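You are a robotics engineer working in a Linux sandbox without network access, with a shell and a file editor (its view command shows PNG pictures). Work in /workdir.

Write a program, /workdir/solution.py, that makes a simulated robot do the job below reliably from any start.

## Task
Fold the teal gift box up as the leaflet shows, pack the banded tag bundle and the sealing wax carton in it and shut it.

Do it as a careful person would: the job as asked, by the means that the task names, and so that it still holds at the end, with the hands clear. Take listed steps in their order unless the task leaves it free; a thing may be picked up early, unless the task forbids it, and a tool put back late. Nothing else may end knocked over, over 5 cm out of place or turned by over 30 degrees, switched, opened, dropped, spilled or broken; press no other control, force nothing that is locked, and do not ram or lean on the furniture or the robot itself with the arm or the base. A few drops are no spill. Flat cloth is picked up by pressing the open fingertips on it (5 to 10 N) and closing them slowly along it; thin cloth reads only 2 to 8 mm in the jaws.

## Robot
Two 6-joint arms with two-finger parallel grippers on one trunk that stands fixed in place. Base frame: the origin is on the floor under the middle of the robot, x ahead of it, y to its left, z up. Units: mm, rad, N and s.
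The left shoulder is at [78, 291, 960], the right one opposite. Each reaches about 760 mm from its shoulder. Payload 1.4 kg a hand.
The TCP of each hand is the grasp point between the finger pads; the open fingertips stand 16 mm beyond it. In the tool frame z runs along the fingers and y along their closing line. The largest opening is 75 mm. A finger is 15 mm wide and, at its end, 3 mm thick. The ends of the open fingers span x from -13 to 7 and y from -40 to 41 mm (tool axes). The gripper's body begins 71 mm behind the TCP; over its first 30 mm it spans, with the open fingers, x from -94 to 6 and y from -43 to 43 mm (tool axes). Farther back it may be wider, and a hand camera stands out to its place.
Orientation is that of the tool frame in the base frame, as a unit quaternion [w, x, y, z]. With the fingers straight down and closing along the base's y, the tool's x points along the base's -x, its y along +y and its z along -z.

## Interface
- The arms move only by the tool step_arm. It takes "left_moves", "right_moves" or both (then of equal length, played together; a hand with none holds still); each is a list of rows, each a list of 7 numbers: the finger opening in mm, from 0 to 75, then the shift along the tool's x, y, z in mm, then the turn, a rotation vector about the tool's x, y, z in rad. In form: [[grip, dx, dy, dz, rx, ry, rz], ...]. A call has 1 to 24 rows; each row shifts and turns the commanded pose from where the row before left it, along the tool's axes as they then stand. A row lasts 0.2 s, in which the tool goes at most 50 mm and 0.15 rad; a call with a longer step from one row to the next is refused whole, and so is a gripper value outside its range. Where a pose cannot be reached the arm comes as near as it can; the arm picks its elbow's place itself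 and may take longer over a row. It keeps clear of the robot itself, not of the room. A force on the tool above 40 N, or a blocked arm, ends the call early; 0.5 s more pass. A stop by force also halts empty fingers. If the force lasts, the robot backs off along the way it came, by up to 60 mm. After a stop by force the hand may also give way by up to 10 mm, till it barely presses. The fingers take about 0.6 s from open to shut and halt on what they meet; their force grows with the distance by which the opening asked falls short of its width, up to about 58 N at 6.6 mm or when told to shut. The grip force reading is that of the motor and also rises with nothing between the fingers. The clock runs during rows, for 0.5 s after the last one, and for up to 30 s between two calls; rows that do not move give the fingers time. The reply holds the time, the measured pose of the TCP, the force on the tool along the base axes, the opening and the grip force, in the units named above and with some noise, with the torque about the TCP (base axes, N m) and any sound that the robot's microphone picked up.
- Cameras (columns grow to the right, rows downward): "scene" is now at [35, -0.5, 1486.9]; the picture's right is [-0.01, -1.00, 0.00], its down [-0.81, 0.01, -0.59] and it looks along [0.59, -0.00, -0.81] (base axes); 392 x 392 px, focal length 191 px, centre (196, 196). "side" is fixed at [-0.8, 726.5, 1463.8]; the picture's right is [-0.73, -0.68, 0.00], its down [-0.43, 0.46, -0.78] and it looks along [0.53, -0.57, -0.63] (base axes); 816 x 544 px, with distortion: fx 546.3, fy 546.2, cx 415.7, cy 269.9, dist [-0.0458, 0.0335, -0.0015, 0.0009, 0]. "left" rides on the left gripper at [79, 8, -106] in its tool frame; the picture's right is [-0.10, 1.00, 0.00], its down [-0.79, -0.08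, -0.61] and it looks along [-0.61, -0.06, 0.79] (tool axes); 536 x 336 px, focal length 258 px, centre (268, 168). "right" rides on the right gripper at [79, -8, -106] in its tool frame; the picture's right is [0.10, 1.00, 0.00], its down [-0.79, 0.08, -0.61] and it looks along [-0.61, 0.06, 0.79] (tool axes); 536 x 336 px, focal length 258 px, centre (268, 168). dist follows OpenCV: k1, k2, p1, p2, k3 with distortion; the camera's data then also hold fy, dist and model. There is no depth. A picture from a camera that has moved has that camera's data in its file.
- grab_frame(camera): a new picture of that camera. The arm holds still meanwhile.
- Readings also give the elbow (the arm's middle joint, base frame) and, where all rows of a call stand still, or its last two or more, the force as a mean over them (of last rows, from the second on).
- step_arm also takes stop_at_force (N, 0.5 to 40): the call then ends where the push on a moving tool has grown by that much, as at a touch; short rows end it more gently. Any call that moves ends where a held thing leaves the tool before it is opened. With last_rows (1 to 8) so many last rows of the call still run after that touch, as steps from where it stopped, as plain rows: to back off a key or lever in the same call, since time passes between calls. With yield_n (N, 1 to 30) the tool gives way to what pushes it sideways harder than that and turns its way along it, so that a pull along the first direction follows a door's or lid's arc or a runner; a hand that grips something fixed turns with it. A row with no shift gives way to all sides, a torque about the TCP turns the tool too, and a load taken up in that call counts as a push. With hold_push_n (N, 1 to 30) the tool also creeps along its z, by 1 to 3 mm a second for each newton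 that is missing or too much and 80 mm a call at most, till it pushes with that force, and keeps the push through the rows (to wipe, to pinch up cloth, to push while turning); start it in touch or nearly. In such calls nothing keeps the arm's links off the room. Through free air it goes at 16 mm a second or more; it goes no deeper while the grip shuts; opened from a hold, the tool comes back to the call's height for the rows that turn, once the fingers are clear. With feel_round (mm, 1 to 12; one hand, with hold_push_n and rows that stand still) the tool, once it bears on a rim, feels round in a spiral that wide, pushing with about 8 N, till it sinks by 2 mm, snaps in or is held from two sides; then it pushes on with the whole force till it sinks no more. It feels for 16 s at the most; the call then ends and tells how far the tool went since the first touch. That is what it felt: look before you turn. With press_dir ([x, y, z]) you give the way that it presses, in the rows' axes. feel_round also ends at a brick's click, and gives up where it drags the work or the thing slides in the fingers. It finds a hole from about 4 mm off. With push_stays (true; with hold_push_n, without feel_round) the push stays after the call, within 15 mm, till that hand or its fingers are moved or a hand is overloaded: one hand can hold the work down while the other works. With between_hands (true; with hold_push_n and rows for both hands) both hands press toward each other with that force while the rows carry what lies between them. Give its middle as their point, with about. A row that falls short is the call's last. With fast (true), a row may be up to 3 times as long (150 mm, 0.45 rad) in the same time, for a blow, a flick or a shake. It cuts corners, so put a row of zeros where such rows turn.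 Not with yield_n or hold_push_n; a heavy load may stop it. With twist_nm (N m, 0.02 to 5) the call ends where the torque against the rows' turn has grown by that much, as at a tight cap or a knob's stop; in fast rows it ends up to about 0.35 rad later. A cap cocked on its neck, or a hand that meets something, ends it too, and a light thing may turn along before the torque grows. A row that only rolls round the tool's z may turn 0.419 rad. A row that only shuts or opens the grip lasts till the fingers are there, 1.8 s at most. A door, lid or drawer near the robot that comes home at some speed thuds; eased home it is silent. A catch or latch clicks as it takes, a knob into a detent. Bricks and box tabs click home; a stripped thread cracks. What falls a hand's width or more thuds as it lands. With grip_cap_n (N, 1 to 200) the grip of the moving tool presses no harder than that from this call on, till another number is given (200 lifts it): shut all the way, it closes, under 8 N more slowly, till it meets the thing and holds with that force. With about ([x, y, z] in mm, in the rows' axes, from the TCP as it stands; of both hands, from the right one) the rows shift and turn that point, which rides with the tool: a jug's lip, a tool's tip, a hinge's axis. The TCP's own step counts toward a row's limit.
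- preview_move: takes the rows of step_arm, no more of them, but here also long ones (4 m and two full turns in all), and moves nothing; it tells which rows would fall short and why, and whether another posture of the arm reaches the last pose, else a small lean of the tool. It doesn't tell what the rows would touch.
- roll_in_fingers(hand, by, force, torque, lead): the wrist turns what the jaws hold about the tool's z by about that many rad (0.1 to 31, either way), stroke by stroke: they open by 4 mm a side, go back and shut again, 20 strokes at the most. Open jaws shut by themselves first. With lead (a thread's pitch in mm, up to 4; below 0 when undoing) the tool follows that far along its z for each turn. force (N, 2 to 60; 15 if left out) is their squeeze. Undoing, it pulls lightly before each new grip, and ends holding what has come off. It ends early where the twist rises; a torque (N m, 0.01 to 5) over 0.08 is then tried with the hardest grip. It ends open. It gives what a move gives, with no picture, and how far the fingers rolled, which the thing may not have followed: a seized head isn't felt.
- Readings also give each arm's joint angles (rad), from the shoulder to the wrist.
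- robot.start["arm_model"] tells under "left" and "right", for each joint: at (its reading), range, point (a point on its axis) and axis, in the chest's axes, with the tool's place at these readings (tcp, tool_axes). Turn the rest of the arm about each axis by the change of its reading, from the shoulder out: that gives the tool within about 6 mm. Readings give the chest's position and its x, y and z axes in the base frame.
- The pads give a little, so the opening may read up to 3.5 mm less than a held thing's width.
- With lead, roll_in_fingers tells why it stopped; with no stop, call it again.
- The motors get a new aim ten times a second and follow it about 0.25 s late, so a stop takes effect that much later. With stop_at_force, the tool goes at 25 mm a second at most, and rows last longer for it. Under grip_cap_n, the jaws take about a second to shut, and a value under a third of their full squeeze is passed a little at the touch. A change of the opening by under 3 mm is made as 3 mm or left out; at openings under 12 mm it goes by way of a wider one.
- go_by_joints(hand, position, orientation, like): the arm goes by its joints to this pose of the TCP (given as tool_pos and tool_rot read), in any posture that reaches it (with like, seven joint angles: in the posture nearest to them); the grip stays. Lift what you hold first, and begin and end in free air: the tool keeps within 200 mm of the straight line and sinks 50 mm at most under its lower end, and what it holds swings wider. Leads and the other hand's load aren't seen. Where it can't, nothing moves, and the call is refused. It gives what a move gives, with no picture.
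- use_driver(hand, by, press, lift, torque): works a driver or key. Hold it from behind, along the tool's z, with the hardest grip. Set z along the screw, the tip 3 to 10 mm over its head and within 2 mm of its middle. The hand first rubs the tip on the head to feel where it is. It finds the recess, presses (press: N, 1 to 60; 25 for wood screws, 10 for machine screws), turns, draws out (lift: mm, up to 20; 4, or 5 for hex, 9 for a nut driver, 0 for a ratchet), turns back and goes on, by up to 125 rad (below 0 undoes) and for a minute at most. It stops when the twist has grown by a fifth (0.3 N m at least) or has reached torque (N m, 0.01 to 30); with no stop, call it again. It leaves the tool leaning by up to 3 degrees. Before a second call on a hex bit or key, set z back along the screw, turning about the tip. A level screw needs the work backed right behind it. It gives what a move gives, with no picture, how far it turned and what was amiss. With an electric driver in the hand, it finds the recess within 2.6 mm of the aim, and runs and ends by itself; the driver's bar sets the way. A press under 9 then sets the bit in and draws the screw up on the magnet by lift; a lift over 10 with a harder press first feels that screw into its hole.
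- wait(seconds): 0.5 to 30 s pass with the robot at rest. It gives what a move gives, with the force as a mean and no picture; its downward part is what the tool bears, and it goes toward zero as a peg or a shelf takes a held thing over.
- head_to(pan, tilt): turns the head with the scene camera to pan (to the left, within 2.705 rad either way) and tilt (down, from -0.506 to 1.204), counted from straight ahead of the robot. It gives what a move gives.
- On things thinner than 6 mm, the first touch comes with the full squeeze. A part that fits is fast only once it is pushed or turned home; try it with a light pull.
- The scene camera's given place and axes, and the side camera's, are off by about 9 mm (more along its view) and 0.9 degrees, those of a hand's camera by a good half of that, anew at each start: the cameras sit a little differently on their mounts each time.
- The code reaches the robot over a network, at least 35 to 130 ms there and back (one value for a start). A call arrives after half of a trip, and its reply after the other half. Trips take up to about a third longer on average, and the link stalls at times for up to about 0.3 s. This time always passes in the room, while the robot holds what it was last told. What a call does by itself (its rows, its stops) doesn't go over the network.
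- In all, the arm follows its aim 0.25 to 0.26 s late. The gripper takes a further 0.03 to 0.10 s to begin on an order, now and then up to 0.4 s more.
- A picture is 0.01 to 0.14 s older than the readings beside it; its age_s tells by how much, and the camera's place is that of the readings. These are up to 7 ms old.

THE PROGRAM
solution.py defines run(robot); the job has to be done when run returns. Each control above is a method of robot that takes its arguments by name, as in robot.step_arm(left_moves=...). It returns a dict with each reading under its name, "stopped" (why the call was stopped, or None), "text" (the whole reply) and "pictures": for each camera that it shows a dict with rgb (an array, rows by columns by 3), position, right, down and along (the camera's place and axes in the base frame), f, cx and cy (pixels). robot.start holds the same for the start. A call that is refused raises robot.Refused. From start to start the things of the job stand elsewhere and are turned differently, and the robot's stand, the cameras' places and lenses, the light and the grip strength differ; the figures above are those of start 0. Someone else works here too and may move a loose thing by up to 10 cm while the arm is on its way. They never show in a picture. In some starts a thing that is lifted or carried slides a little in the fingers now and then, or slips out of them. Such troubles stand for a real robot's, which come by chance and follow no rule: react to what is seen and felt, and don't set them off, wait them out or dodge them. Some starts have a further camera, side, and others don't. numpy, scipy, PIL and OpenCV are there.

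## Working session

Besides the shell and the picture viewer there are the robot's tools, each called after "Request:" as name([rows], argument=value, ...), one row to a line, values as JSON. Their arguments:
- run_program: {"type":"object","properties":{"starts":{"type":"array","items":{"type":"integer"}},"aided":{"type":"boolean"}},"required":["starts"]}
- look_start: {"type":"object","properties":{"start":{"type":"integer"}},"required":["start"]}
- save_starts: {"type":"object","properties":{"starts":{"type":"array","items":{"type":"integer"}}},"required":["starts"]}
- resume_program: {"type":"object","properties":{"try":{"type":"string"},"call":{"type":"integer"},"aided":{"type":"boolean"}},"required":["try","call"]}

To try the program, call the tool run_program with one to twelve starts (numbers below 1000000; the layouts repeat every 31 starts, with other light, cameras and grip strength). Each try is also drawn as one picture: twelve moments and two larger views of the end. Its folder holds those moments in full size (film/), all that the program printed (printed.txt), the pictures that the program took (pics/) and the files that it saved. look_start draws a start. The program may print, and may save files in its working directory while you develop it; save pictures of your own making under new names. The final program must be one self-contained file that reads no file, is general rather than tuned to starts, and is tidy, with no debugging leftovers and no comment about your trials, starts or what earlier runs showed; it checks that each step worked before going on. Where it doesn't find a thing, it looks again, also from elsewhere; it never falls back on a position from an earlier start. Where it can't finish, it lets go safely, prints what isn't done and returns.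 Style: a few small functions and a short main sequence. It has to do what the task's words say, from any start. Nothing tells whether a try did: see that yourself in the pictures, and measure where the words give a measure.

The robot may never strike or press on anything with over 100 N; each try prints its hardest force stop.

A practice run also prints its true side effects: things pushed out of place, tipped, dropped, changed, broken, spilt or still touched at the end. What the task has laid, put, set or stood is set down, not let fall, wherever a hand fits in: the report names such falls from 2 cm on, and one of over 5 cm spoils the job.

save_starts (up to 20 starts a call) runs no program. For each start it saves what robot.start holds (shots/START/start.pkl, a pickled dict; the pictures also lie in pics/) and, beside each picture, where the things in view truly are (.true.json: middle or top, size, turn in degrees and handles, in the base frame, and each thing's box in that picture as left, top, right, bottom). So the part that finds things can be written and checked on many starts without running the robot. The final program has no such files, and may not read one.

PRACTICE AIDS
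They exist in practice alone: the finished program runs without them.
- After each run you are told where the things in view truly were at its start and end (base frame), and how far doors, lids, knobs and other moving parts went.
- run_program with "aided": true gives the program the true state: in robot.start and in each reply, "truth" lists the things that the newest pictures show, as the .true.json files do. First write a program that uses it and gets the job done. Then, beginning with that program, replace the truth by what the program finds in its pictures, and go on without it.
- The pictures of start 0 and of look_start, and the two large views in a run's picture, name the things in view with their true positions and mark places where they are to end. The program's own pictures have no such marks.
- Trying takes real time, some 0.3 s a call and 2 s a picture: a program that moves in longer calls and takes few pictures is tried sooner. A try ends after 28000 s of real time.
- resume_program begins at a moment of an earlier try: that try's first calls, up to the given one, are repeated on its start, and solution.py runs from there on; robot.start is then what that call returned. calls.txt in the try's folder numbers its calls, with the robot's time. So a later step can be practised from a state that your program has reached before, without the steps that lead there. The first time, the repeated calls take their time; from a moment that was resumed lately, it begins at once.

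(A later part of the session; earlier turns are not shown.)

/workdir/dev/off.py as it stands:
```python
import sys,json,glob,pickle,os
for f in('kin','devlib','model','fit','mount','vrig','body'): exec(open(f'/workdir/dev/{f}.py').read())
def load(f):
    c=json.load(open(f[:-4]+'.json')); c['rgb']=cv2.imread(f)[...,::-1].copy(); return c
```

View /workdir/runs/021_start12/film.png

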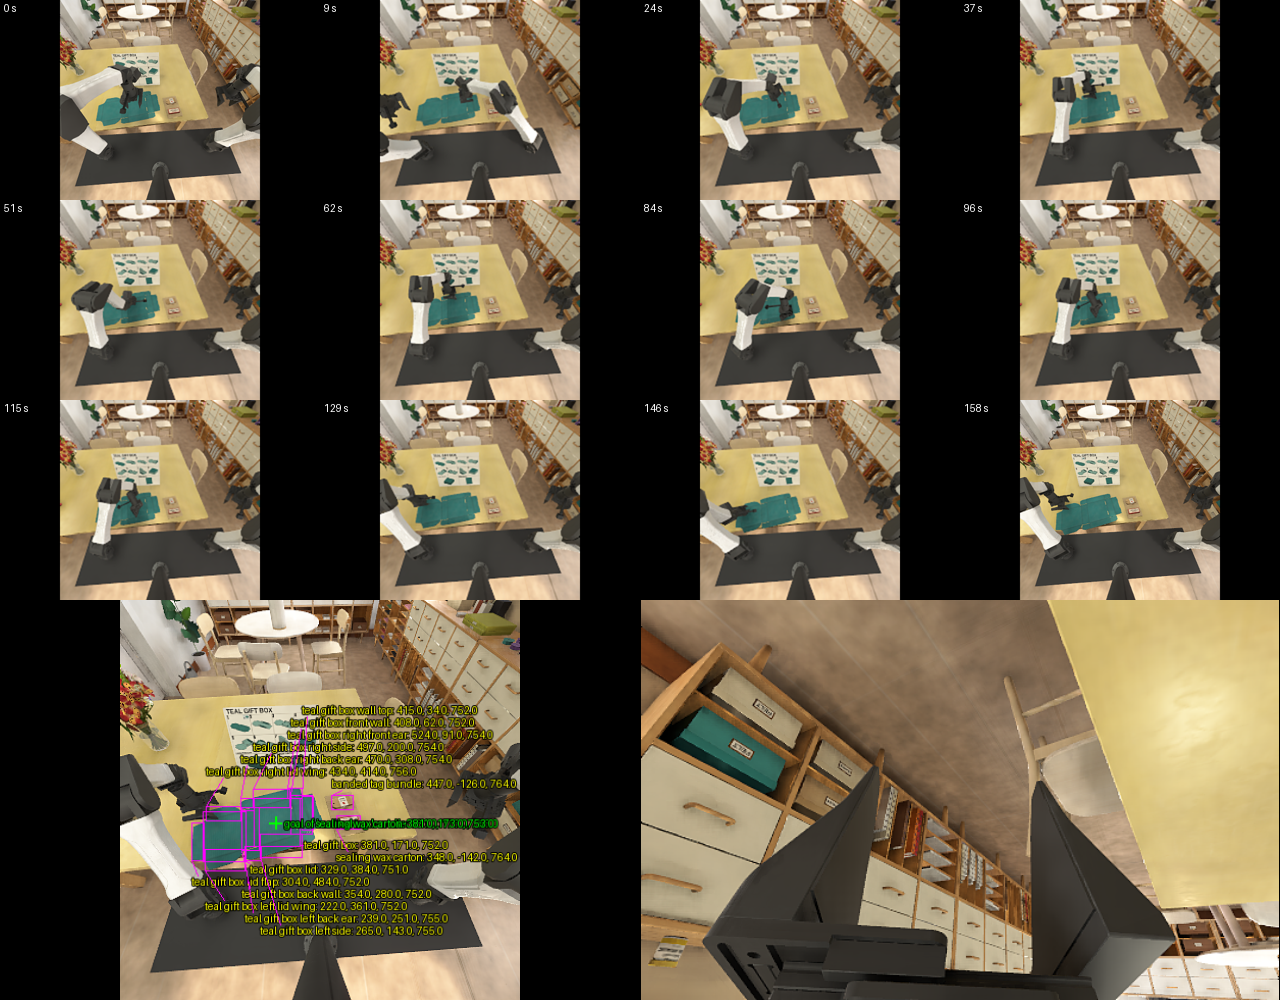

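```bash
cd /workdir; cat dev/o.py dev/e8.py; cat runs/021_start12/calls.txt | sed -n 18,45p | cut -c1-220; python3 - <<'E'
import pickle
L=pickle.load(open('runs/021_start12/log.pkl','rb'))
for n,name,r in L[21:41]:
    if name=='step_arm':
        t={x['name']:x for x in r.get('truth') or []}
        print(n,r['time'],r['left_tool_pos'],r['left_wrist_force'],r['left_gripper_width'],r['left_gripper_force'],[ (k[14:],x.get('now')) for k,x in t.items() if 'right side' in k])
print(L[26][2].keys())
print(L[26][2]['truth'][:3])
E
```

```text
import sys,json,glob
for _f in sorted(glob.glob('/workdir/src/[a-y]_*.py'))+['/workdir/dev/devrig.py']: exec(compile(open(_f).read(),_f,'exec'))
np.set_printoptions(linewidth=200,suppress=True,precision=2)
def run(robot):
    g=V(robot); t=time.time()
    try: main(g)
    finally: g.save(); print('real',time.time()-t)
def main(g):
    cap,P,top=[(12,20,45),(17,27,45),(12,20,25)][variant()]
    v=0; T=lambda phi: tool(-90,phi,0)
    g.go(W((115,v+20,100),T(0),75),free=True,tag=None)
    g.look(L)
    g.go(W((114,v,25),T(0),75),free=True,tag=None)
    g.look(L)
    for k in range(3):
        th=np.radians(g.ang()['far']); e=94+51.2*np.cos(th)+1.4*np.sin(th)
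        if th>.8: break
        g.setB()
        g.go(W((e-33,v,8),T(-2),75),free=True,tag=None)
        g.go(W((e-33,v,1),T(-2),75,F=(0,0,-7),step=5),tag=None)
        gr=68
        g.go([W((e-34,v,1),T(-2),gr,F=(0,0,-7))]*2,tag=None,grip_cap_n=200)
        inner=(0,-gr/2-3,TIP); u=e-gr-3
        g.go(W((u,v,2.5),T(-2),gr,inner,F=(0,0,-P)),tag=None)
        g.go([W((u,v,2.5),T(-2),0,inner,F=(0,0,-P))],grip_cap_n=cap)
        g.go([W((u,v,2.5),T(top),0,inner,F=(0,0,-P))],tag='lift')
        g.go([W((u,v,2.5),T(top),75,inner,F=(0,0,-P)),W((u,v,6),T(top),75,inner),W((u+3,v,8),T(0),75,inner)],tag='free',grip_cap_n=200)
        top=45
    g.mark(); g.setB()
    way=[W((90,v,8),T(0),60,(0,-30,TIP)),W((90,v,2.5),T(0),60,(0,-30,TIP),F=(0,0,-10))]
    g.go(way,tag=None)
    for gs in([50,44,38],[32,26,20],[14,8,0]):
        g.go([W((91,v,2.5),T(0),x,(0,-x/2,TIP),F=(0,0,-10)) for x in gs],tag='pinch',grip_cap_n=20)
    g.go(W((94,v,4),T(0),0,F=(0,0,-3)))
    for a in(0,15,30,45):
        g.go(W((94-3*np.sin(np.radians(a)),v,4),T(a),0,F=(0,0,-3)),tag=f'over{a}')
        g.go([W((94-3*np.sin(np.radians(a)),v,4),T(a),0),W((94,v,10),T(a/2),60)]+[W((94,v,10),T(0),60)]*2,tag='free')
        if a<45: g.go([W((94,v,4),T(0),60),W((94,v,4),T(0),0,F=(0,0,-3))],tag=None)
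    g.pic(L)
    for t in(3,10): g.take(g.robot.wait(seconds=t)); print(g.ang()['far'])
18 26.9 s step_arm
19 27.0 s grab_frame
20 30.2 s step_arm
21 30.3 s grab_frame
22 31.5 s step_arm
23 33.3 s step_arm
24 34.4 s step_arm
25 34.5 s grab_frame
26 36.6 s step_arm
27 40.5 s step_arm
28 42.7 s step_arm
29 42.8 s grab_frame
30 44.7 s step_arm
31 51.4 s step_arm
32 54.2 s step_arm
33 54.3 s grab_frame
34 56.7 s step_arm
35 59.7 s step_arm
36 61.7 s step_arm
37 61.8 s grab_frame
38 63.9 s step_arm
39 69.7 s step_arm
40 72.5 s step_arm
41 72.6 s grab_frame
42 73.8 s step_arm
43 77.2 s step_arm
44 78.4 s step_arm
45 78.5 s grab_frame
22 31.5 [341.4, 143.4, 850.6] [0.0, 0.5, -2.7] 75.2 0.1 [('right side', 0.0)]
23 33.3 [540.9, 193.8, 850.3] [4.9, -1.0, 1.0] 75.2 0.1 [('right side', 0.0)]
24 34.4 [538.5, 195.0, 791.3] [0.4, -1.8, 1.7] 75.2 0.1 [('right side', 0.0)]
26 36.6 [538.8, 201.0, 764.5] [-2.2, -2.0, 22.6] 74.4 0.0 [('right side', 0.0)]
27 40.5 [523.9, 200.4, 769.9] [3.8, 0.1, 17.3] 39.2 0.0 [('right side', 6.2)]
28 42.7 [538.0, 196.4, 780.1] [-9.7, 0.7, 0.6] 75.2 0.0 [('right side', 6.2)]
30 44.7 [535.8, 199.7, 764.5] [-9.6, 1.1, 14.2] 74.4 0.0 [('right side', 6.2)]
31 51.4 [493.8, 192.9, 774.0] [0.4, -0.6, 0.7] 0.4 0.1 [('right side', 6.5)]
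32 54.2 [530.8, 197.2, 773.9] [-9.2, 1.0, 2.3] 74.4 0.1 [('right side', 4.2)]
34 56.7 [532.8, 200.4, 766.7] [-9.4, -0.3, 28.3] 73.6 0.0 [('right side', 0.9)]
35 59.7 [523.7, 199.7, 767.4] [4.6, -2.0, 17.4] 24.4 0.0 [('right side', 3.4)]
36 61.7 [528.3, 199.1, 771.4] [-9.3, 0.8, 1.4] 75.2 0.0 [('right side', 5.0)]
38 63.9 [525.4, 200.8, 764.1] [-2.9, 0.3, 16.9] 74.8 0.0 [('right side', 5.0)]
39 69.7 [482.3, 196.3, 776.7] [-0.7, -1.0, 1.4] 12.8 0.1 [('right side', 6.6)]
40 72.5 [520.2, 198.0, 772.2] [-8.6, 1.2, 1.0] 75.2 0.0 [('right side', 6.1)]
dict_keys(['stopped', 'time', 'left_tool_pos', 'left_tool_rot', 'left_wrist_force', 'left_wrist_torque', 'left_gripper_width', 'left_gripper_force', 'left_joint angles', 'left_elbow', 'right_tool_pos', 'right_tool_rot', 'right_wrist_force', 'right_wrist_torque', 'right_gripper_width', 'right_gripper_force', 'right_joint angles', 'right_elbow', "left joints allow a turn about the tool's z of", 'chest position', 'chest axes', 'head pan, tilt', 'truth'])
[{'name': 'teal gift box', 'centre': [427.0, 179.0, 751.0], 'size': [188.0, 173.0, 3.0], 'yaw': 9.0, 'tilt': 0, 'foot_top_z': [750.0, 753.0]}, {'name': 'banded tag bundle', 'centre': [447.0, -126.0, 764.0], 'size': [90.0, 48.0, 16.0], 'yaw': 102.0, 'tilt': 0, 'foot_top_z': [756.0, 772.0]}, {'name': 'teal gift box inside', 'top': [427.0, 181.0, 753.0], 'size': [161.0, 136.0], 'yaw': 9.0}]
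```

```bash
cd /workdir; cat dev/lay.py; python3 - <<'E'
import pickle,numpy as np
np.set_printoptions(linewidth=200,suppress=True,precision=0)
L=pickle.load(open('v/layouts.pkl','rb'))
print(type(L))
for k in (L if isinstance(L,dict) else range(len(L))):
    print(k,str(L[k]).replace('np.float64','').replace('array','')[:230])
E
python3 -c "import mujoco" ; nproc; cat dev/fake.py
```

```text
from off import *
ims=[]
for s in range(31):
    c=load(f'../shots/{s}/pics/000_scene.png'); T={}
    for f in glob.glob(f'../shots/{s}/pics/*.true.json'):
        for t in json.load(open(f))['things']: T[t['name']]=t
    k=4.; ys,xs=np.meshgrid(np.arange(750,-550,-k),np.arange(1050,50,-k)); P=np.dstack([xs,ys,xs*0+750])
    x=project(c,app(inv(cam_pose(c)),P.reshape(-1,3))).reshape(*xs.shape,2).astype(np.float32)
    im=cv2.remap(c['rgb'][...,::-1].copy(),x[...,0],x[...,1],cv2.INTER_LINEAR)
    px=lambda p:(int((750-p[1])/k),int((1050-p[0])/k))
    for y in(300,-300):
        for r,col in((485,(0,0,255)),(610,(255,0,0))): cv2.circle(im,px((60,y)),int(r/k),col,1)
    b=T['teal gift box']; o=[t for n,t in T.items() if 'board' in n or 'mat' in n or 'tray' in n]; print([n for n in T if 'teal' not in n and 'wax' not in n and 'tag' not in n],end=' '); o=o[0] if o else b; B=pose(b['centre'],Rz(np.radians(b['yaw'])))
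    cv2.putText(im,str(s),(3,20),0,.7,(0,0,0),2); ims.append(im)
    print(s,fmt(b['centre'][:2],0),b['yaw'],'board',fmt(o['centre'][:2],0),o['yaw'],'in box frame',fmt(app(inv(B),o['centre'])[:2],0),(o['yaw']-b['yaw'])%180, 'bundle',fmt(T['banded tag bundle']['centre'][:2],0),'wax',fmt(T['sealing wax carton']['centre'][:2],0))
ims.append(ims[0]*0)
cv2.imwrite('../v/lay0.png',np.vstack([np.hstack(ims[i:i+4]) for i in range(0,16,4)]))
cv2.imwrite('../v/lay1.png',np.vstack([np.hstack(ims[i:i+4]) for i in range(16,32,4)]))
<class 'dict'>
0 {'box': (488.0, 198.0, -12.0), 'edge': (362, (-0.04999999999999982)), 'items': (([ 687., -248.]), ([ 644., -157.])), 'yaws': (28.0, 21.0), 'leaf': (742.0)}
1 {'box': (469.0, 169.0, -18.0), 'edge': (290, (-0.06999999999999984)), 'items': (([564., -96.]), ([ 494., -167.])), 'yaws': (139.0, 132.0), 'leaf': (704.0)}
2 {'box': (399.0, 111.0, 20.0), 'edge': (238, (-0.04999999999999982)), 'items': (([ 461., -191.]), ([ 453., -291.])), 'yaws': (178.0, 171.0), 'leaf': (534.0)}
3 {'box': (408.0, 242.0, 26.0), 'edge': (230, (-0.029999999999999805)), 'items': (([ 555., -130.]), ([ 495., -210.])), 'yaws': (146.0, 139.0), 'leaf': (532.0)}
4 {'box': (383.0, 219.0, 9.0), 'edge': (268, (-0.06999999999999984)), 'items': (([605., -25.]), ([533., -95.])), 'yaws': (137.0, 130.0), 'leaf': (710.0)}
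5 {'box': (475.0, 209.0, 36.0), 'edge': (244, (-0.039999999999999813)), 'items': (([ 375., -126.]), ([ 449., -194.])), 'yaws': (-130.0, -137.0), 'leaf': (640.0)}
6 {'box': (330.0, 215.0, -9.0), 'edge': (196, (-0.039999999999999813)), 'items': (([ 405., -114.]), ([ 348., -197.])), 'yaws': (149.0, 142.0), 'leaf': (646.0)}
7 {'box': (462.0, 159.0, 30.0), 'edge': (254, (-0.06999999999999984)), 'items': (([ 579., -235.]), ([ 581., -135.])), 'yaws': (2.0, -5.0), 'leaf': (580.0)}
8 {'box': (465.0, 165.0, 24.0), 'edge': (182, (2.220446049250313e-16)), 'items': (([ 377., -291.]), ([ 390., -192.])), 'yaws': (-4.0, -11.0), 'leaf': (614.0)}
9 {'box': (402.0, 113.0, 22.0), 'edge': (194, (-0.04999999999999982)), 'items': (([ 328., -292.]), ([ 341., -193.])), 'yaws': (-4.0, -11.0), 'leaf': (554.0)}
10 {'box': (367.0, 62.0, -22.0), 'edge': (188, (-0.019999999999999796)), 'items': (([ 513., -303.]), ([ 537., -206.])), 'yaws': (-11.0, -18.0), 'leaf': (484.0)}
11 {'box': (498.0, 227.0, -1.0), 'edge': (310, (-0.07999999999999985)), 'items': (([496., -69.]), ([ 464., -164.])), 'yaws': (165.0, 158.0), 'leaf': (724.0)}
12 {'box': (427.0, 179.0, 8.0), 'edge': (204, (-0.009999999999999787)), 'items': (([ 447., -126.]), ([ 348., -142.])), 'yaws': (102.0, 95.0), 'leaf': (652.0)}
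13 {'box': (380.0, 128.0, 9.0), 'edge': (210, (0.04000000000000026)), 'items': (([ 536., -221.]), ([ 531., -121.])), 'yaws': (6.0, -1.0), 'leaf': (546.0)}
14 {'box': (499.0, 108.0, 5.0), 'edge': (346, (-0.06999999999999984)), 'items': (([ 751., -150.]), ([ 653., -127.])), 'yaws': (80.0, 73.0), 'leaf': (516.0)}
15 {'box': (457.0, 164.0, -6.0), 'edge': (306, (-0.05999999999999983)), 'items': (([ 485., -157.]), ([ 547., -234.])), 'yaws': (-138.0, -145.0), 'leaf': (742.0)}
16 {'box': (499.0, 264.0, 17.0), 'edge': (258, (-0.04999999999999982)), 'items': (([566., -94.]), ([542.,   3.])), 'yaws': (17.0, 10.0), 'leaf': (528.0)}
17 {'box': (442.0, 141.0, -17.0), 'edge': (278, (-0.06999999999999984)), 'items': (([ 632., -139.]), ([ 543., -184.])), 'yaws': (120.0, 113.0), 'leaf': (656.0)}
18 {'box': (441.0, 126.0, -10.0), 'edge': (274, (-0.08999999999999986)), 'items': (([ 511., -158.]), ([ 536., -255.])), 'yaws': (-163.0, -170.0), 'leaf': (606.0)}
19 {'box': (483.0, 162.0, 39.0), 'edge': (288, (-0.05999999999999983)), 'items': (([ 586., -178.]), ([ 668., -235.])), 'yaws': (-122.0, -129.0), 'leaf': (730.0)}
20 {'box': (365.0, 286.0, 32.0), 'edge': (194, (-0.039999999999999813)), 'items': (([547., -63.]), ([ 512., -157.])), 'yaws': (163.0, 156.0), 'leaf': (518.0)}
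21 {'box': (504.0, 113.0, 2.0), 'edge': (302, (-0.07999999999999985)), 'items': (([ 595., -272.]), ([ 498., -297.])), 'yaws': (107.0, 100.0), 'leaf': (722.0)}
22 {'box': (418.0, 69.0, -9.0), 'edge': (244, (-0.07999999999999985)), 'items': (([ 502., -235.]), ([ 588., -185.])), 'yaws': (-57.0, -64.0), 'leaf': (632.0)}
23 {'box': (534.0, 102.0, 20.0), 'edge': (400, (-0.05999999999999983)), 'items': (([ 604., -312.]), ([ 585., -214.])), 'yaws': (14.0, 7.0), 'leaf': (840.0)}
24 {'box': (392.0, 138.0, 36.0), 'edge': (178, (-0.009999999999999787)), 'items': (([ 478., -210.]), ([ 424., -294.])), 'yaws': (150.0, 143.0), 'leaf': (612.0)}
25 {'box': (538.0, 129.0, 25.0), 'edge': (328, (-0.04999999999999982)), 'items': (([ 557., -242.]), ([ 606., -329.])), 'yaws': (-147.0, -154.0), 'leaf': (682.0)}
26 {'box': (525.0, 158.0, 22.0), 'edge': (340, (-0.04999999999999982)), 'items': (([ 604., -166.]), ([ 506., -149.])), 'yaws': (83.0, 76.0), 'leaf': (606.0)}
27 {'box': (520.0, 132.0, 34.0), 'edge': (338, (-0.05999999999999983)), 'items': (([ 654., -155.]), ([ 554., -168.])), 'yaws': (100.0, 93.0), 'leaf': (696.0)}
28 {'box': (414.0, 118.0, -26.0), 'edge': (238, (-0.05999999999999983)), 'items': (([ 479., -286.]), ([ 551., -217.])), 'yaws': (-43.0, -50.0), 'leaf': (516.0)}
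29 {'box': (431.0, 63.0, 7.0), 'edge': (198, (2.220446049250313e-16)), 'items': (([ 380., -225.]), ([ 463., -281.])), 'yaws': (-121.0, -128.0), 'leaf': (632.0)}
30 {'box': (395.0, 179.0, 14.0), 'edge': (202, (-0.039999999999999813)), 'items': (([ 471., -174.]), ([536., -98.])), 'yaws': (-37.0, -44.0), 'leaf': (588.0)}
2
"""A kinematic stand-in for the robot: checks that a script runs and stays in reach."""
import sys,pickle,os
src=open('/workdir/solution.py').read(); exec(compile(src,'solution.py','exec'))
from scipy.spatial.transform import Rotation
class Fake:
    class Refused(Exception): pass
    def __init__(s,start):
        s.start=dict(pickle.load(open(f'/workdir/shots/{start}/start.pkl','rb')))
        import json,glob
        s.start['truth']=json.load(open(glob.glob(f'/workdir/shots/{start}/pics/*scene*true.json')[0]))['things']
        s.T={h:pose(s.start[h+'_tool_pos'],Rotation.from_quat(np.roll(s.start[h+'_tool_rot'],-1)).as_matrix()) for h in HANDS}; s.w={h:75 for h in HANDS}; s.t=0
    def reply(s):
        r={'stopped':None,'time':s.t}
        for h in HANDS: r.update({h+'_tool_pos':s.T[h][:3,3],h+'_tool_rot':np.roll(Rotation.from_matrix(s.T[h][:3,:3]).as_quat(),1),h+'_gripper_width':s.w[h],h+'_wrist_force':[0,0,0],h+'_gripper_force':0})
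        return r
    def step_arm(s,**kw):
        for h in HANDS:
            for row in kw.get(h+'_moves',[]):
                k=3 if kw.get('fast') else 1
                assert norm(row[1:4])<=50*k and norm(row[4:])<=.15*k and 0<=row[0]<=75,row
                s.T[h]=s.T[h]@nudge(vec(*row[1:])); s.w[h]=row[0]
        s.t+=.5+.2*max(len(kw.get(h+'_moves',[])) for h in HANDS)
        G=gap(*[arm_balls(h,backward(h,s.T[h]),s.w[h]) for h in HANDS])
        if G<45: print('   GAP',round(G))
        return s.reply()
    def wait(s,seconds): s.t+=seconds; return s.reply()
    def head_to(s,**k): return s.reply()
    def grab_frame(s,camera): return {'pictures':s.start['pictures']}
def nolook(s,camera,picture=None): return True
Dev.look=nolook
os.makedirs('/tmp/fake_start%s'%sys.argv[1],exist_ok=True); os.chdir('/tmp/fake_start%s'%sys.argv[1])
f=Fake(int(sys.argv[1])%31)
if STATE:
    d=pickle.load(open(STATE,'rb')); f.T={h:d['arms'][h]['command'] for h in HANDS}; f.start['truth']=[]
run(f)
```

View /workdir/v/lay0.png

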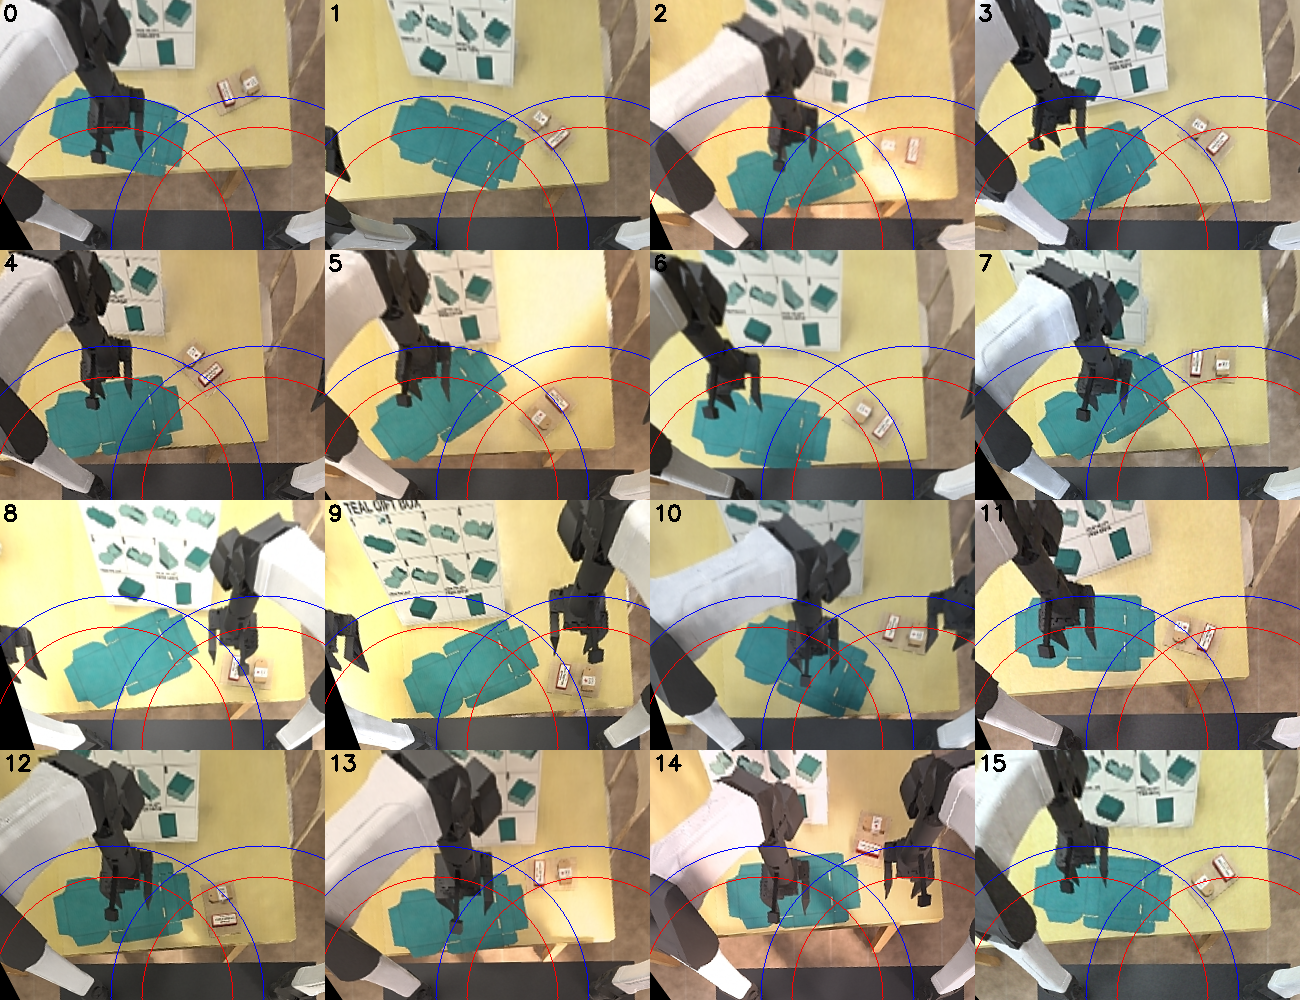

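View /workdir/v/leaf.png

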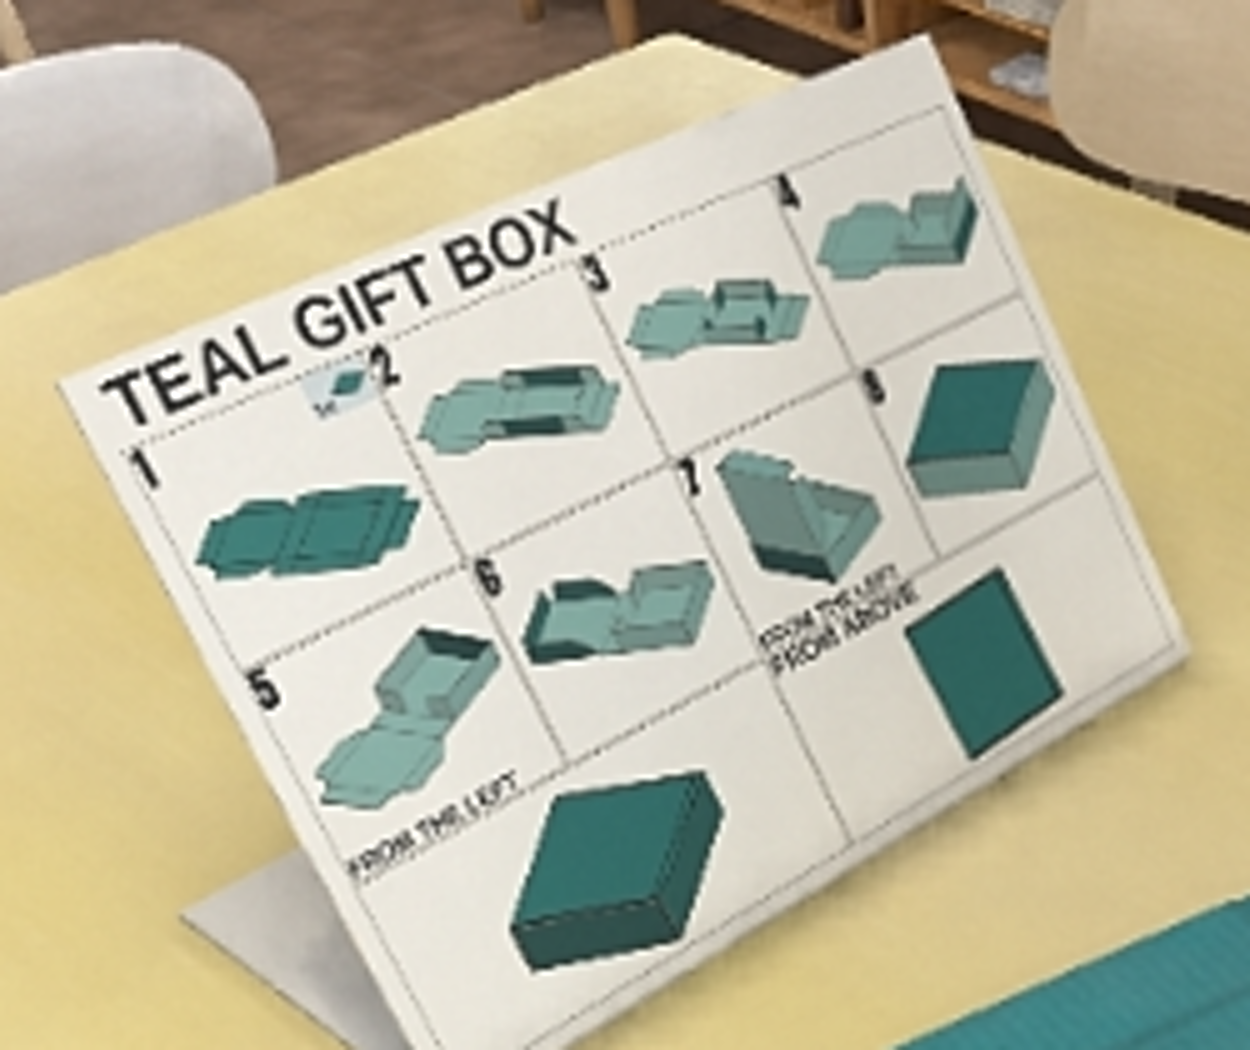

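```bash
cd /workdir; cat runs/012_start37/printed.txt | head -30 | cut -c1-200; echo; cat runs/020_start12/printed.txt | cut -c1-200; python3 - <<'E'
import pickle
for run,a,b in(('020_start12',21,70),('017_start30',21,62)):
  L=pickle.load(open(f'runs/{run}/log.pkl','rb')); print(run)
  for n,name,r in L[a:b]:
    if name=='step_arm':
        t={x['name']:x for x in r.get('truth') or []}
        print(n,r['time'],r['left_tool_pos'],r['left_wrist_force'],r['left_wrist_torque'],r['left_gripper_width'],r['left_gripper_force'],[ x.get('now') for k,x in t.items() if ' side' in k],t['teal gift box']['centre'][:2] if 'teal gift box' in t else '')
E
```

```text
  look l 100/167 dp[1.6 4.8 -1.2] sd[1.3 2.1 2.9] at[118.6 24.8 98.7]
  look l 76/142 dp[1.3 5.4 -2.0] sd[0.4 1.2 1.7] at[110.2 0.8 23.4]
9 15s  l at[73.2 -2.5 -1.2] e[-1.0 -2.5 -3.7] F[2 -1 24] g68 
10 17s lift l at[60.0 -4.6 -8.7] e[-14.2 -4.6 -11.2] F[0 -1 25] g56 rs=57 lfe=1
11 22s free l at[75.0 -0.6 10.1] e[-2.2 -0.6 2.1] F[-6 2 1] g75 rs=26 lfe=1
16 32s  l at[67.8 -2.9 -1.2] e[-2.0 -2.9 -3.7] F[2 -1 24] g68 rs=26 lfe=1
17 35s lift l at[38.8 -3.3 -18.7] e[-31.0 -3.3 -21.2] F[-6 -1 29] g22 rs=125 lfe=1
18 39s free l at[73.5 0.5 9.5] e[0.7 0.5 1.5] F[-4 -0 1] g75 rs=62 lfe=1
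MARK 18
20 43s pinch l at[92.8 -2.8 1.7] e[1.8 -2.8 -0.8] F[4 -1 6] g38 rs=62 lfe=1
21 44s pinch l at[95.5 -2.9 1.7] e[4.5 -2.9 -0.8] F[7 0 7] g20 rs=69 lfe=1
22 45s pinch l at[96.8 -2.8 1.3] e[5.8 -2.8 -1.2] F[2 1 8] g2 rs=91 lfe=1
23 46s  l at[94.7 -1.1 2.5] e[0.7 -1.1 -1.5] F[1 -0 2] g2 rs=89 lfe=1
24 47s over0 l at[94.4 -1.2 2.3] e[0.4 -1.2 -1.7] F[-0 0 2] g2 rs=89 lfe=1
25 48s free l at[96.3 -1.2 10.9] e[2.3 -1.2 0.9] F[1 -0 -3] g60 rs=62 lfe=1
27 52s over15 l at[89.1 -0.5 6.8] e[-4.1 -0.5 2.8] F[1 -1 3] g19 rs=84 lfe=1
28 53s free l at[94.9 1.0 12.7] e[0.9 1.0 2.7] F[-4 0 1] g60 rs=62 lfe=1
30 56s over30 l at[89.6 -0.7 11.3] e[-2.9 -0.7 7.3] F[-2 0 8] g20 rs=96
31 59s free l at[94.6 0.5 11.1] e[0.6 0.5 1.1] F[-5 0 1] g60 rs=62
33 62s over45 l at[98.9 -0.5 14.9] e[7.0 -0.5 10.9] F[-1 -1 9] g19 rs=115
34 64s free l at[94.6 0.7 12.2] e[0.6 0.7 2.2] F[-3 -1 1] g60 rs=63
62.7
62.7
real 314.6041967868805

MARK 21 
far (0, 50, 0, 1)
   !29 stopp: stopped in row 12 (left hand): the arm was blocked (hand on something outside); the commanded p
29 42s lift far 32 l e[-4 1 -6] g52 far=16 box[422 179 8]
31 44s box[419 179 8]
   !34 stopp: stopped in row 12 (left hand): the force on the tool passed its limit at 40 N (the readings are
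34 50s lift far 50 l e[-3 0 -3] g62 box[415 179 8]
36 54s 
   !39 stopp: stopped in row 24 (left hand): the arm was blocked (hand on something outside); the commanded p
39 63s lift far 50 l e[-8 11 -13] g41 far=35 box[396 179 8]
41 66s box[398 176 8]
   !44 stopp: stopped in row 24 (left hand): the arm was blocked (hand on something outside); the commanded p
44 75s lift far 50 l e[-19 10 -21] g3 far=134 box[383 179 7]
46 78s far=71 box[380 176 7]
MARK 46 
near (40, 45, 0, 1)
54 90s lift near 32 l e[1 1 -13] g38 
56 93s 
60 102s lift near 32 l e[14 -2 -22] g0 box[374 172 6]
62 105s 
   !65 left : row 4 (row 4: the arm would meet the robot's body; short by 5.0 mm and 0.017 rad)
   !66 left : row 2 (row 2: the arm would meet the robot's body; short by 7.0 mm and 0.035 rad)
66 110s lift near 32 l e[-7 6 -4] g58 
68 113s 
   !69 left : row 2 (row 2: the arm would meet the robot's body; short by 12.0 mm and 0.017 rad)
   !71 left : row 2 (row 2: the arm would meet the robot's body; short by 10.0 mm and 0.035 rad)
   !72 left : row 2 (row 2: the arm would meet the robot's body; short by 6.0 mm and 0.017 rad)
72 118s lift near 32 l e[-7 4 -6] g58 
74 121s 
MARK 74 
plan near l (90, 0, 0) r0.08 c23 st9 | hold [45 -40] (-60, 20, 0) r0.13 c35 | gap 60
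   !80 left : row 2 (row 2: the arm would meet the robot's body; short by 5.0 mm and 0.0 rad)
81 134s 35 ff[1.4 0.0 2.0] l e[18 -8 2] g0 box[371 170 5]
82 135s 50 ff[2.7 0.0 2.3] l e[26 -11 3] g0 
83 136s 65 ff[4.2 0.0 1.9] l e[38 -13 6] g0 
84 136s 80 ff[5.6 0.0 1.0] l e[49 -14 9] g0 
85 137s 95 ff[6.7 0.0 -0.6] l e[57 -13 10] g0 
86 138s 110 ff[7.3 0.0 -2.7] l e[62 -11 9] g0 
87 139s 125 ff[7.2 0.0 -5.1] l e[62 -8 6] g0 
88 140s 140 ff[6.3 0.0 -7.6] l e[55 -4 2] g0 
89 142s held l e[56 -4 2] g0 
90 144s back l e[6 1 -1] g0 
92 145s 
MARK 92 
real 684
Traceback (most recent call last):
  File "solution.py", line 787, in run
    try: main(g)
         ~~~~^^^
  File "solution.py", line 935, in main
    do_push(g,LEFT,'near back ear',(-112,122),E,38,1.2,stage=True); g.mark()
    ~~~~~~~^^^^^^^^^^^^^^^^^^^^^^^^^^^^^^^^^^^^^^^^^^^^^^^^^^^^^^^
  File "solution.py", line 909, in do_push
    axes,h=plan_push(g,hand,name,spot,stops,lever,k,holds)
           ~~~~~~~~~^^^^^^^^^^^^^^^^^^^^^^^^^^^^^^^^^^^^^^
  File "solution.py", line 900, in plan_push
    s,p,h,G=best
    ^^^^^^^
TypeError: cannot unpack non-iterable NoneType object
020_start12
22 31.5 [341.1, 143.7, 850.2] [0.0, -0.1, -3.4] [0.0, -0.07, 0.01] 75.2 0.1 [0.0, 0.0] [427.0, 179.0]
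23 33.3 [541.4, 194.7, 849.7] [-6.9, -0.1, -0.4] [0.03, -0.08, -0.01] 75.2 0.0 [0.0, 0.0] [427.0, 179.0]
24 34.3 [539.3, 194.5, 791.9] [0.7, 0.3, 1.4] [-0.01, 0.08, 0.01] 75.2 0.1 [0.0, 0.0] [427.0, 179.0]
26 35.7 [535.3, 198.4, 766.3] [-6.5, 2.0, 8.4] [0.13, -0.22, 0.04] 74.8 0.0 [-0.0, -0.0] [427.0, 179.0]
27 36.7 [537.0, 198.1, 766.4] [3.0, 0.0, 5.5] [0.08, -0.09, 0.02] 67.6 0.0 [0.0, -0.0] [425.0, 179.0]
28 38.1 [536.8, 199.8, 762.5] [2.3, -0.6, 23.8] [-0.15, 0.86, 0.03] 68.0 0.8 [0.0, -0.0] [425.0, 179.0]
29 41.7 [522.2, 194.5, 784.4] [0.9, 0.4, 0.4] [-0.04, -0.14, 0.08] 52.0 0.0 [15.9, 0.0] [422.0, 179.0]
30 44.5 [536.1, 197.2, 768.6] [-10.6, 0.4, 2.1] [0.06, -0.11, 0.09] 75.2 0.1 [15.9, 0.0] [419.0, 179.0]
32 46.0 [530.4, 195.7, 766.8] [7.0, 0.2, 11.9] [0.04, 0.53, -0.04] 74.8 0.1 [15.9, 0.0] [418.0, 179.0]
33 47.2 [530.0, 196.6, 765.9] [-0.6, 0.3, 18.1] [-0.2, 0.73, -0.14] 74.8 0.0 [15.9, 0.0] [418.0, 179.0]
34 50.1 [520.1, 193.7, 780.6] [-3.2, 0.5, 1.2] [-0.07, -0.09, 0.0] 61.6 0.1 [16.3, 0.1] [415.0, 179.0]
35 53.9 [526.0, 197.9, 771.0] [-9.3, 1.1, 0.8] [0.04, -0.08, -0.02] 74.8 0.1 [16.3, 0.1] [415.0, 179.0]
37 55.6 [522.7, 197.4, 766.4] [-3.5, 1.5, 10.7] [-0.04, 0.33, 0.04] 74.4 0.0 [16.3, 0.1] [415.0, 179.0]
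38 56.8 [522.8, 197.6, 765.3] [2.2, -0.4, 19.9] [-0.14, 0.86, -0.02] 74.4 0.1 [16.3, 0.1] [415.0, 179.0]
39 62.7 [490.6, 197.9, 784.6] [-2.9, 1.6, 2.2] [-0.05, -0.03, 0.05] 41.2 0.1 [34.8, 0.1] [396.0, 179.0]
40 65.7 [524.6, 195.1, 770.3] [-9.6, -0.1, 1.8] [0.03, -0.07, 0.11] 74.8 0.2 [34.8, 0.1] [398.0, 176.0]
42 67.2 [505.3, 193.7, 766.9] [7.6, 0.8, 9.2] [-0.02, 0.5, -0.05] 74.8 0.0 [34.7, 0.1] [395.0, 176.0]
43 68.6 [505.6, 194.0, 766.1] [4.2, 2.1, 18.1] [-0.28, 0.77, -0.14] 74.8 0.0 [34.7, 0.1] [395.0, 175.0]
44 74.6 [458.0, 191.3, 775.0] [1.1, 0.4, 1.2] [-0.14, -0.04, -0.06] 2.8 20.6 [134.0, 0.7] [383.0, 179.0]
45 77.6 [497.0, 190.6, 767.4] [-5.5, 0.0, 0.6] [0.07, -0.05, 0.02] 75.2 0.2 [70.8, 0.7] [380.0, 176.0]
47 79.1 [499.9, 190.4, 838.4] [4.4, -0.9, -1.4] [0.01, -0.05, 0.01] 75.2 0.1 [70.8, 0.7] [380.0, 176.0]
48 82.5 [261.3, 124.9, 847.0] [2.4, -1.8, -0.1] [0.04, -0.01, 0.01] 75.2 0.0 [0.7, 70.8] [380.0, 176.0]
49 83.5 [259.3, 123.2, 793.6] [0.3, 0.7, 2.9] [0.05, 0.07, -0.05] 75.2 0.1 [0.7, 70.8] [380.0, 176.0]
51 84.9 [256.5, 123.7, 768.6] [-2.9, 3.3, 11.1] [-0.07, -0.31, -0.04] 74.8 0.1 [0.7, 70.8] [380.0, 176.0]
52 85.9 [259.6, 124.1, 768.6] [-2.8, 1.4, 9.1] [-0.06, -0.3, -0.01] 67.6 0.1 [0.7, 70.8] [379.0, 175.0]
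53 87.3 [256.4, 125.6, 766.1] [-1.6, -0.3, 26.9] [0.15, -1.04, -0.04] 68.0 0.0 [0.7, 70.8] [379.0, 175.0]
54 90.3 [284.3, 126.3, 776.1] [-2.2, 1.7, 22.0] [-0.07, -0.33, 0.07] 38.4 0.0 [0.0, 70.8] [378.0, 175.0]
55 93.1 [259.1, 122.6, 775.7] [2.7, -1.5, -1.3] [0.0, 0.08, -0.05] 75.2 0.0 [0.0, 70.7] [379.0, 175.0]
57 94.6 [255.6, 123.3, 768.7] [-1.5, 0.9, 10.2] [-0.01, -0.22, -0.11] 74.8 0.0 [0.0, 70.7] [379.0, 175.0]
58 95.6 [258.9, 124.0, 768.4] [-1.9, 1.9, 8.9] [-0.08, -0.31, -0.03] 67.6 0.0 [0.0, 70.7] [378.0, 175.0]
59 97.0 [256.5, 123.9, 767.0] [-0.7, 0.8, 25.2] [0.14, -1.08, 0.03] 68.0 0.5 [0.0, 70.7] [378.0, 175.0]
60 102.2 [295.1, 124.8, 766.3] [0.4, 1.9, 21.4] [0.03, 0.07, -0.06] 0.0 42.9 [0.0, 70.6] [374.0, 172.0]
61 105.0 [257.4, 122.8, 775.4] [4.4, -3.0, -1.8] [0.04, 0.07, -0.08] 75.2 0.0 [0.0, 70.6] [375.0, 173.0]
63 106.5 [251.1, 121.4, 768.7] [-1.3, 1.3, 9.3] [-0.05, -0.28, -0.03] 74.8 0.0 [0.0, 70.6] [375.0, 173.0]
64 107.5 [254.6, 122.2, 768.4] [0.0, -0.2, 7.8] [-0.02, -0.31, -0.03] 67.6 0.1 [0.0, 70.6] [374.0, 172.0]
65 108.9 [252.3, 123.2, 767.0] [1.3, -0.6, 22.3] [0.13, -0.93, 0.03] 68.0 0.4 [0.0, 70.6] [374.0, 172.0]
66 110.0 [255.0, 123.0, 766.3] [0.1, -0.4, 24.5] [0.18, -0.88, -0.14] 58.0 10.0 [0.1, 70.6] [373.0, 172.0]
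67 113.2 [248.7, 119.1, 770.0] [1.9, -1.3, 19.3] [0.13, -0.65, -0.04] 74.8 0.0 [0.1, 70.6] [373.0, 172.0]
69 114.4 [247.8, 118.9, 768.7] [0.2, 1.1, 19.7] [0.04, -0.73, 0.06] 75.2 0.0 [0.1, 70.6] [373.0, 172.0]
70 115.6 [250.2, 118.9, 766.7] [-3.5, 2.5, 25.7] [0.05, -0.92, 0.03] 67.6 0.0 [0.1, 70.6] [373.0, 172.0]
017_start30
22 32.3 [469.4, 187.0, 781.8] [-0.3, -0.4, 1.2] [0.04, -0.05, -0.01] 9.9 0.0 [23.8, 0.0] [393.0, 179.0]
23 36.3 [496.9, 199.0, 766.9] [-8.3, 1.7, 3.6] [-0.04, 0.01, 0.1] 75.0 0.1 [23.8, 0.0] [388.0, 178.0]
25 37.4 [494.8, 196.7, 767.7] [10.1, -2.4, -0.4] [0.02, 0.03, 0.03] 75.0 0.1 [23.8, 0.0] [388.0, 178.0]
26 38.4 [494.5, 196.3, 764.2] [0.6, 1.1, 10.8] [0.03, 0.48, 0.05] 74.8 0.0 [23.8, 0.0] [388.0, 178.0]
27 39.4 [493.0, 196.2, 764.8] [0.0, -0.3, 9.4] [0.04, 0.4, 0.08] 67.4 0.0 [23.8, 0.0] [389.0, 178.0]
28 40.8 [491.8, 196.4, 759.9] [4.8, -0.5, 25.5] [-0.02, 1.13, 0.04] 67.6 0.0 [23.8, 0.0] [389.0, 178.0]
29 46.3 [491.3, 196.5, 760.1] [0.8, -0.5, 25.7] [-0.05, 0.93, 0.07] 64.9 14.5 [23.8, 0.0] [389.0, 178.0]
30 51.1 [455.0, 185.9, 778.5] [-0.4, 2.0, 4.0] [-0.13, 0.02, -0.05] 2.1 53.5 [130.6, 0.6] [387.0, 178.0]
31 55.3 [486.7, 196.6, 767.0] [-8.2, 1.4, 1.4] [0.03, -0.05, 0.08] 75.0 0.0 [68.9, 0.6] [381.0, 176.0]
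33 56.7 [488.7, 195.6, 838.9] [-4.9, 1.8, -1.9] [-0.05, -0.08, -0.02] 75.0 0.1 [68.9, 0.6] [381.0, 176.0]
34 58.3 [264.0, 141.7, 847.9] [3.2, -2.6, -0.2] [0.02, 0.02, -0.04] 75.0 0.0 [0.6, 68.9] [381.0, 176.0]
35 59.3 [267.6, 139.7, 790.7] [0.8, -0.2, 1.8] [0.03, 0.07, 0.01] 75.0 0.1 [0.6, 68.9] [381.0, 176.0]
37 60.3 [258.5, 141.0, 773.8] [-0.5, -0.8, 1.5] [0.03, 0.05, -0.03] 75.0 0.1 [0.6, 68.9] [381.0, 176.0]
38 61.3 [256.1, 142.3, 767.0] [-2.0, -0.1, 8.7] [0.04, -0.26, 0.02] 75.0 0.0 [0.6, 68.9] [381.0, 176.0]
39 62.2 [258.6, 143.0, 767.0] [-3.2, -0.3, 7.3] [0.15, -0.14, -0.01] 67.8 0.0 [0.6, 68.9] [380.0, 176.0]
40 63.6 [255.9, 141.8, 765.0] [-0.6, 0.0, 22.3] [0.37, -0.87, 0.01] 68.0 0.3 [0.6, 68.9] [380.0, 176.0]
41 64.6 [256.5, 143.0, 764.2] [-1.8, -1.6, 23.8] [0.51, -0.96, 0.04] 63.6 15.4 [0.6, 68.9] [379.0, 176.0]
42 66.7 [270.1, 161.6, 781.3] [0.9, 0.6, 0.0] [0.05, 0.14, 0.01] 44.1 0.0 [0.0, 68.8] [376.0, 175.0]
43 70.7 [267.7, 140.6, 768.0] [1.7, -1.2, 7.7] [0.08, 0.46, 0.02] 75.0 0.0 [0.1, 68.6] [397.0, 171.0]
45 71.7 [267.6, 140.8, 768.3] [0.7, -1.8, 8.8] [0.07, 0.53, 0.02] 75.0 0.2 [0.1, 68.6] [397.0, 171.0]
46 72.7 [266.9, 140.3, 766.0] [-3.0, 1.6, 26.2] [0.1, 1.16, 0.06] 75.0 0.1 [0.1, 68.6] [397.0, 171.0]
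47 73.7 [267.0, 141.3, 765.6] [-7.5, 1.1, 25.1] [0.26, -0.11, 0.01] 68.2 2.0 [0.1, 68.6] [396.0, 170.0]
48 75.1 [262.5, 141.6, 760.0] [-6.5, -0.5, 38.4] [0.49, -1.19, -0.04] 67.4 0.0 [0.1, 68.6] [396.0, 170.0]
49 80.6 [265.2, 143.1, 759.8] [-4.0, -2.0, 36.3] [0.49, -0.74, -0.04] 55.6 15.7 [0.1, 68.6] [394.0, 170.0]
50 84.2 [291.3, 152.3, 771.1] [-5.6, 0.8, 23.9] [0.14, -0.13, -0.06] 46.8 15.7 [47.7, 68.5] [395.0, 170.0]
51 87.6 [273.1, 138.1, 768.3] [1.2, -2.6, 6.9] [0.11, 0.42, 0.03] 75.0 0.6 [21.6, 68.5] [405.0, 172.0]
53 89.6 [271.0, 142.9, 906.9] [-1.4, 1.6, -2.5] [-0.08, -0.04, 0.0] 74.8 0.1 [21.6, 68.5] [405.0, 172.0]
54 92.7 [303.7, 477.0, 941.5] [2.0, -0.1, 0.8] [0.02, 0.05, 0.03] 74.8 0.0 [21.6, 68.5] [405.0, 172.0]
56 95.3 [303.7, 477.0, 941.5] [1.9, 0.9, 0.5] [0.01, 0.09, -0.01] 74.8 0.0 [21.6, 68.5] [405.0, 172.0]
58 97.5 [303.6, 477.0, 941.4] [1.8, 0.4, -0.9] [-0.02, 0.09, 0.0] 74.8 0.1 [68.5, 21.6] [405.0, 172.0]
60 100.4 [303.5, 477.0, 941.4] [1.7, 1.2, 1.0] [0.0, 0.09, -0.02] 74.8 0.1 [21.6, 68.5] [405.0, 172.0]
```

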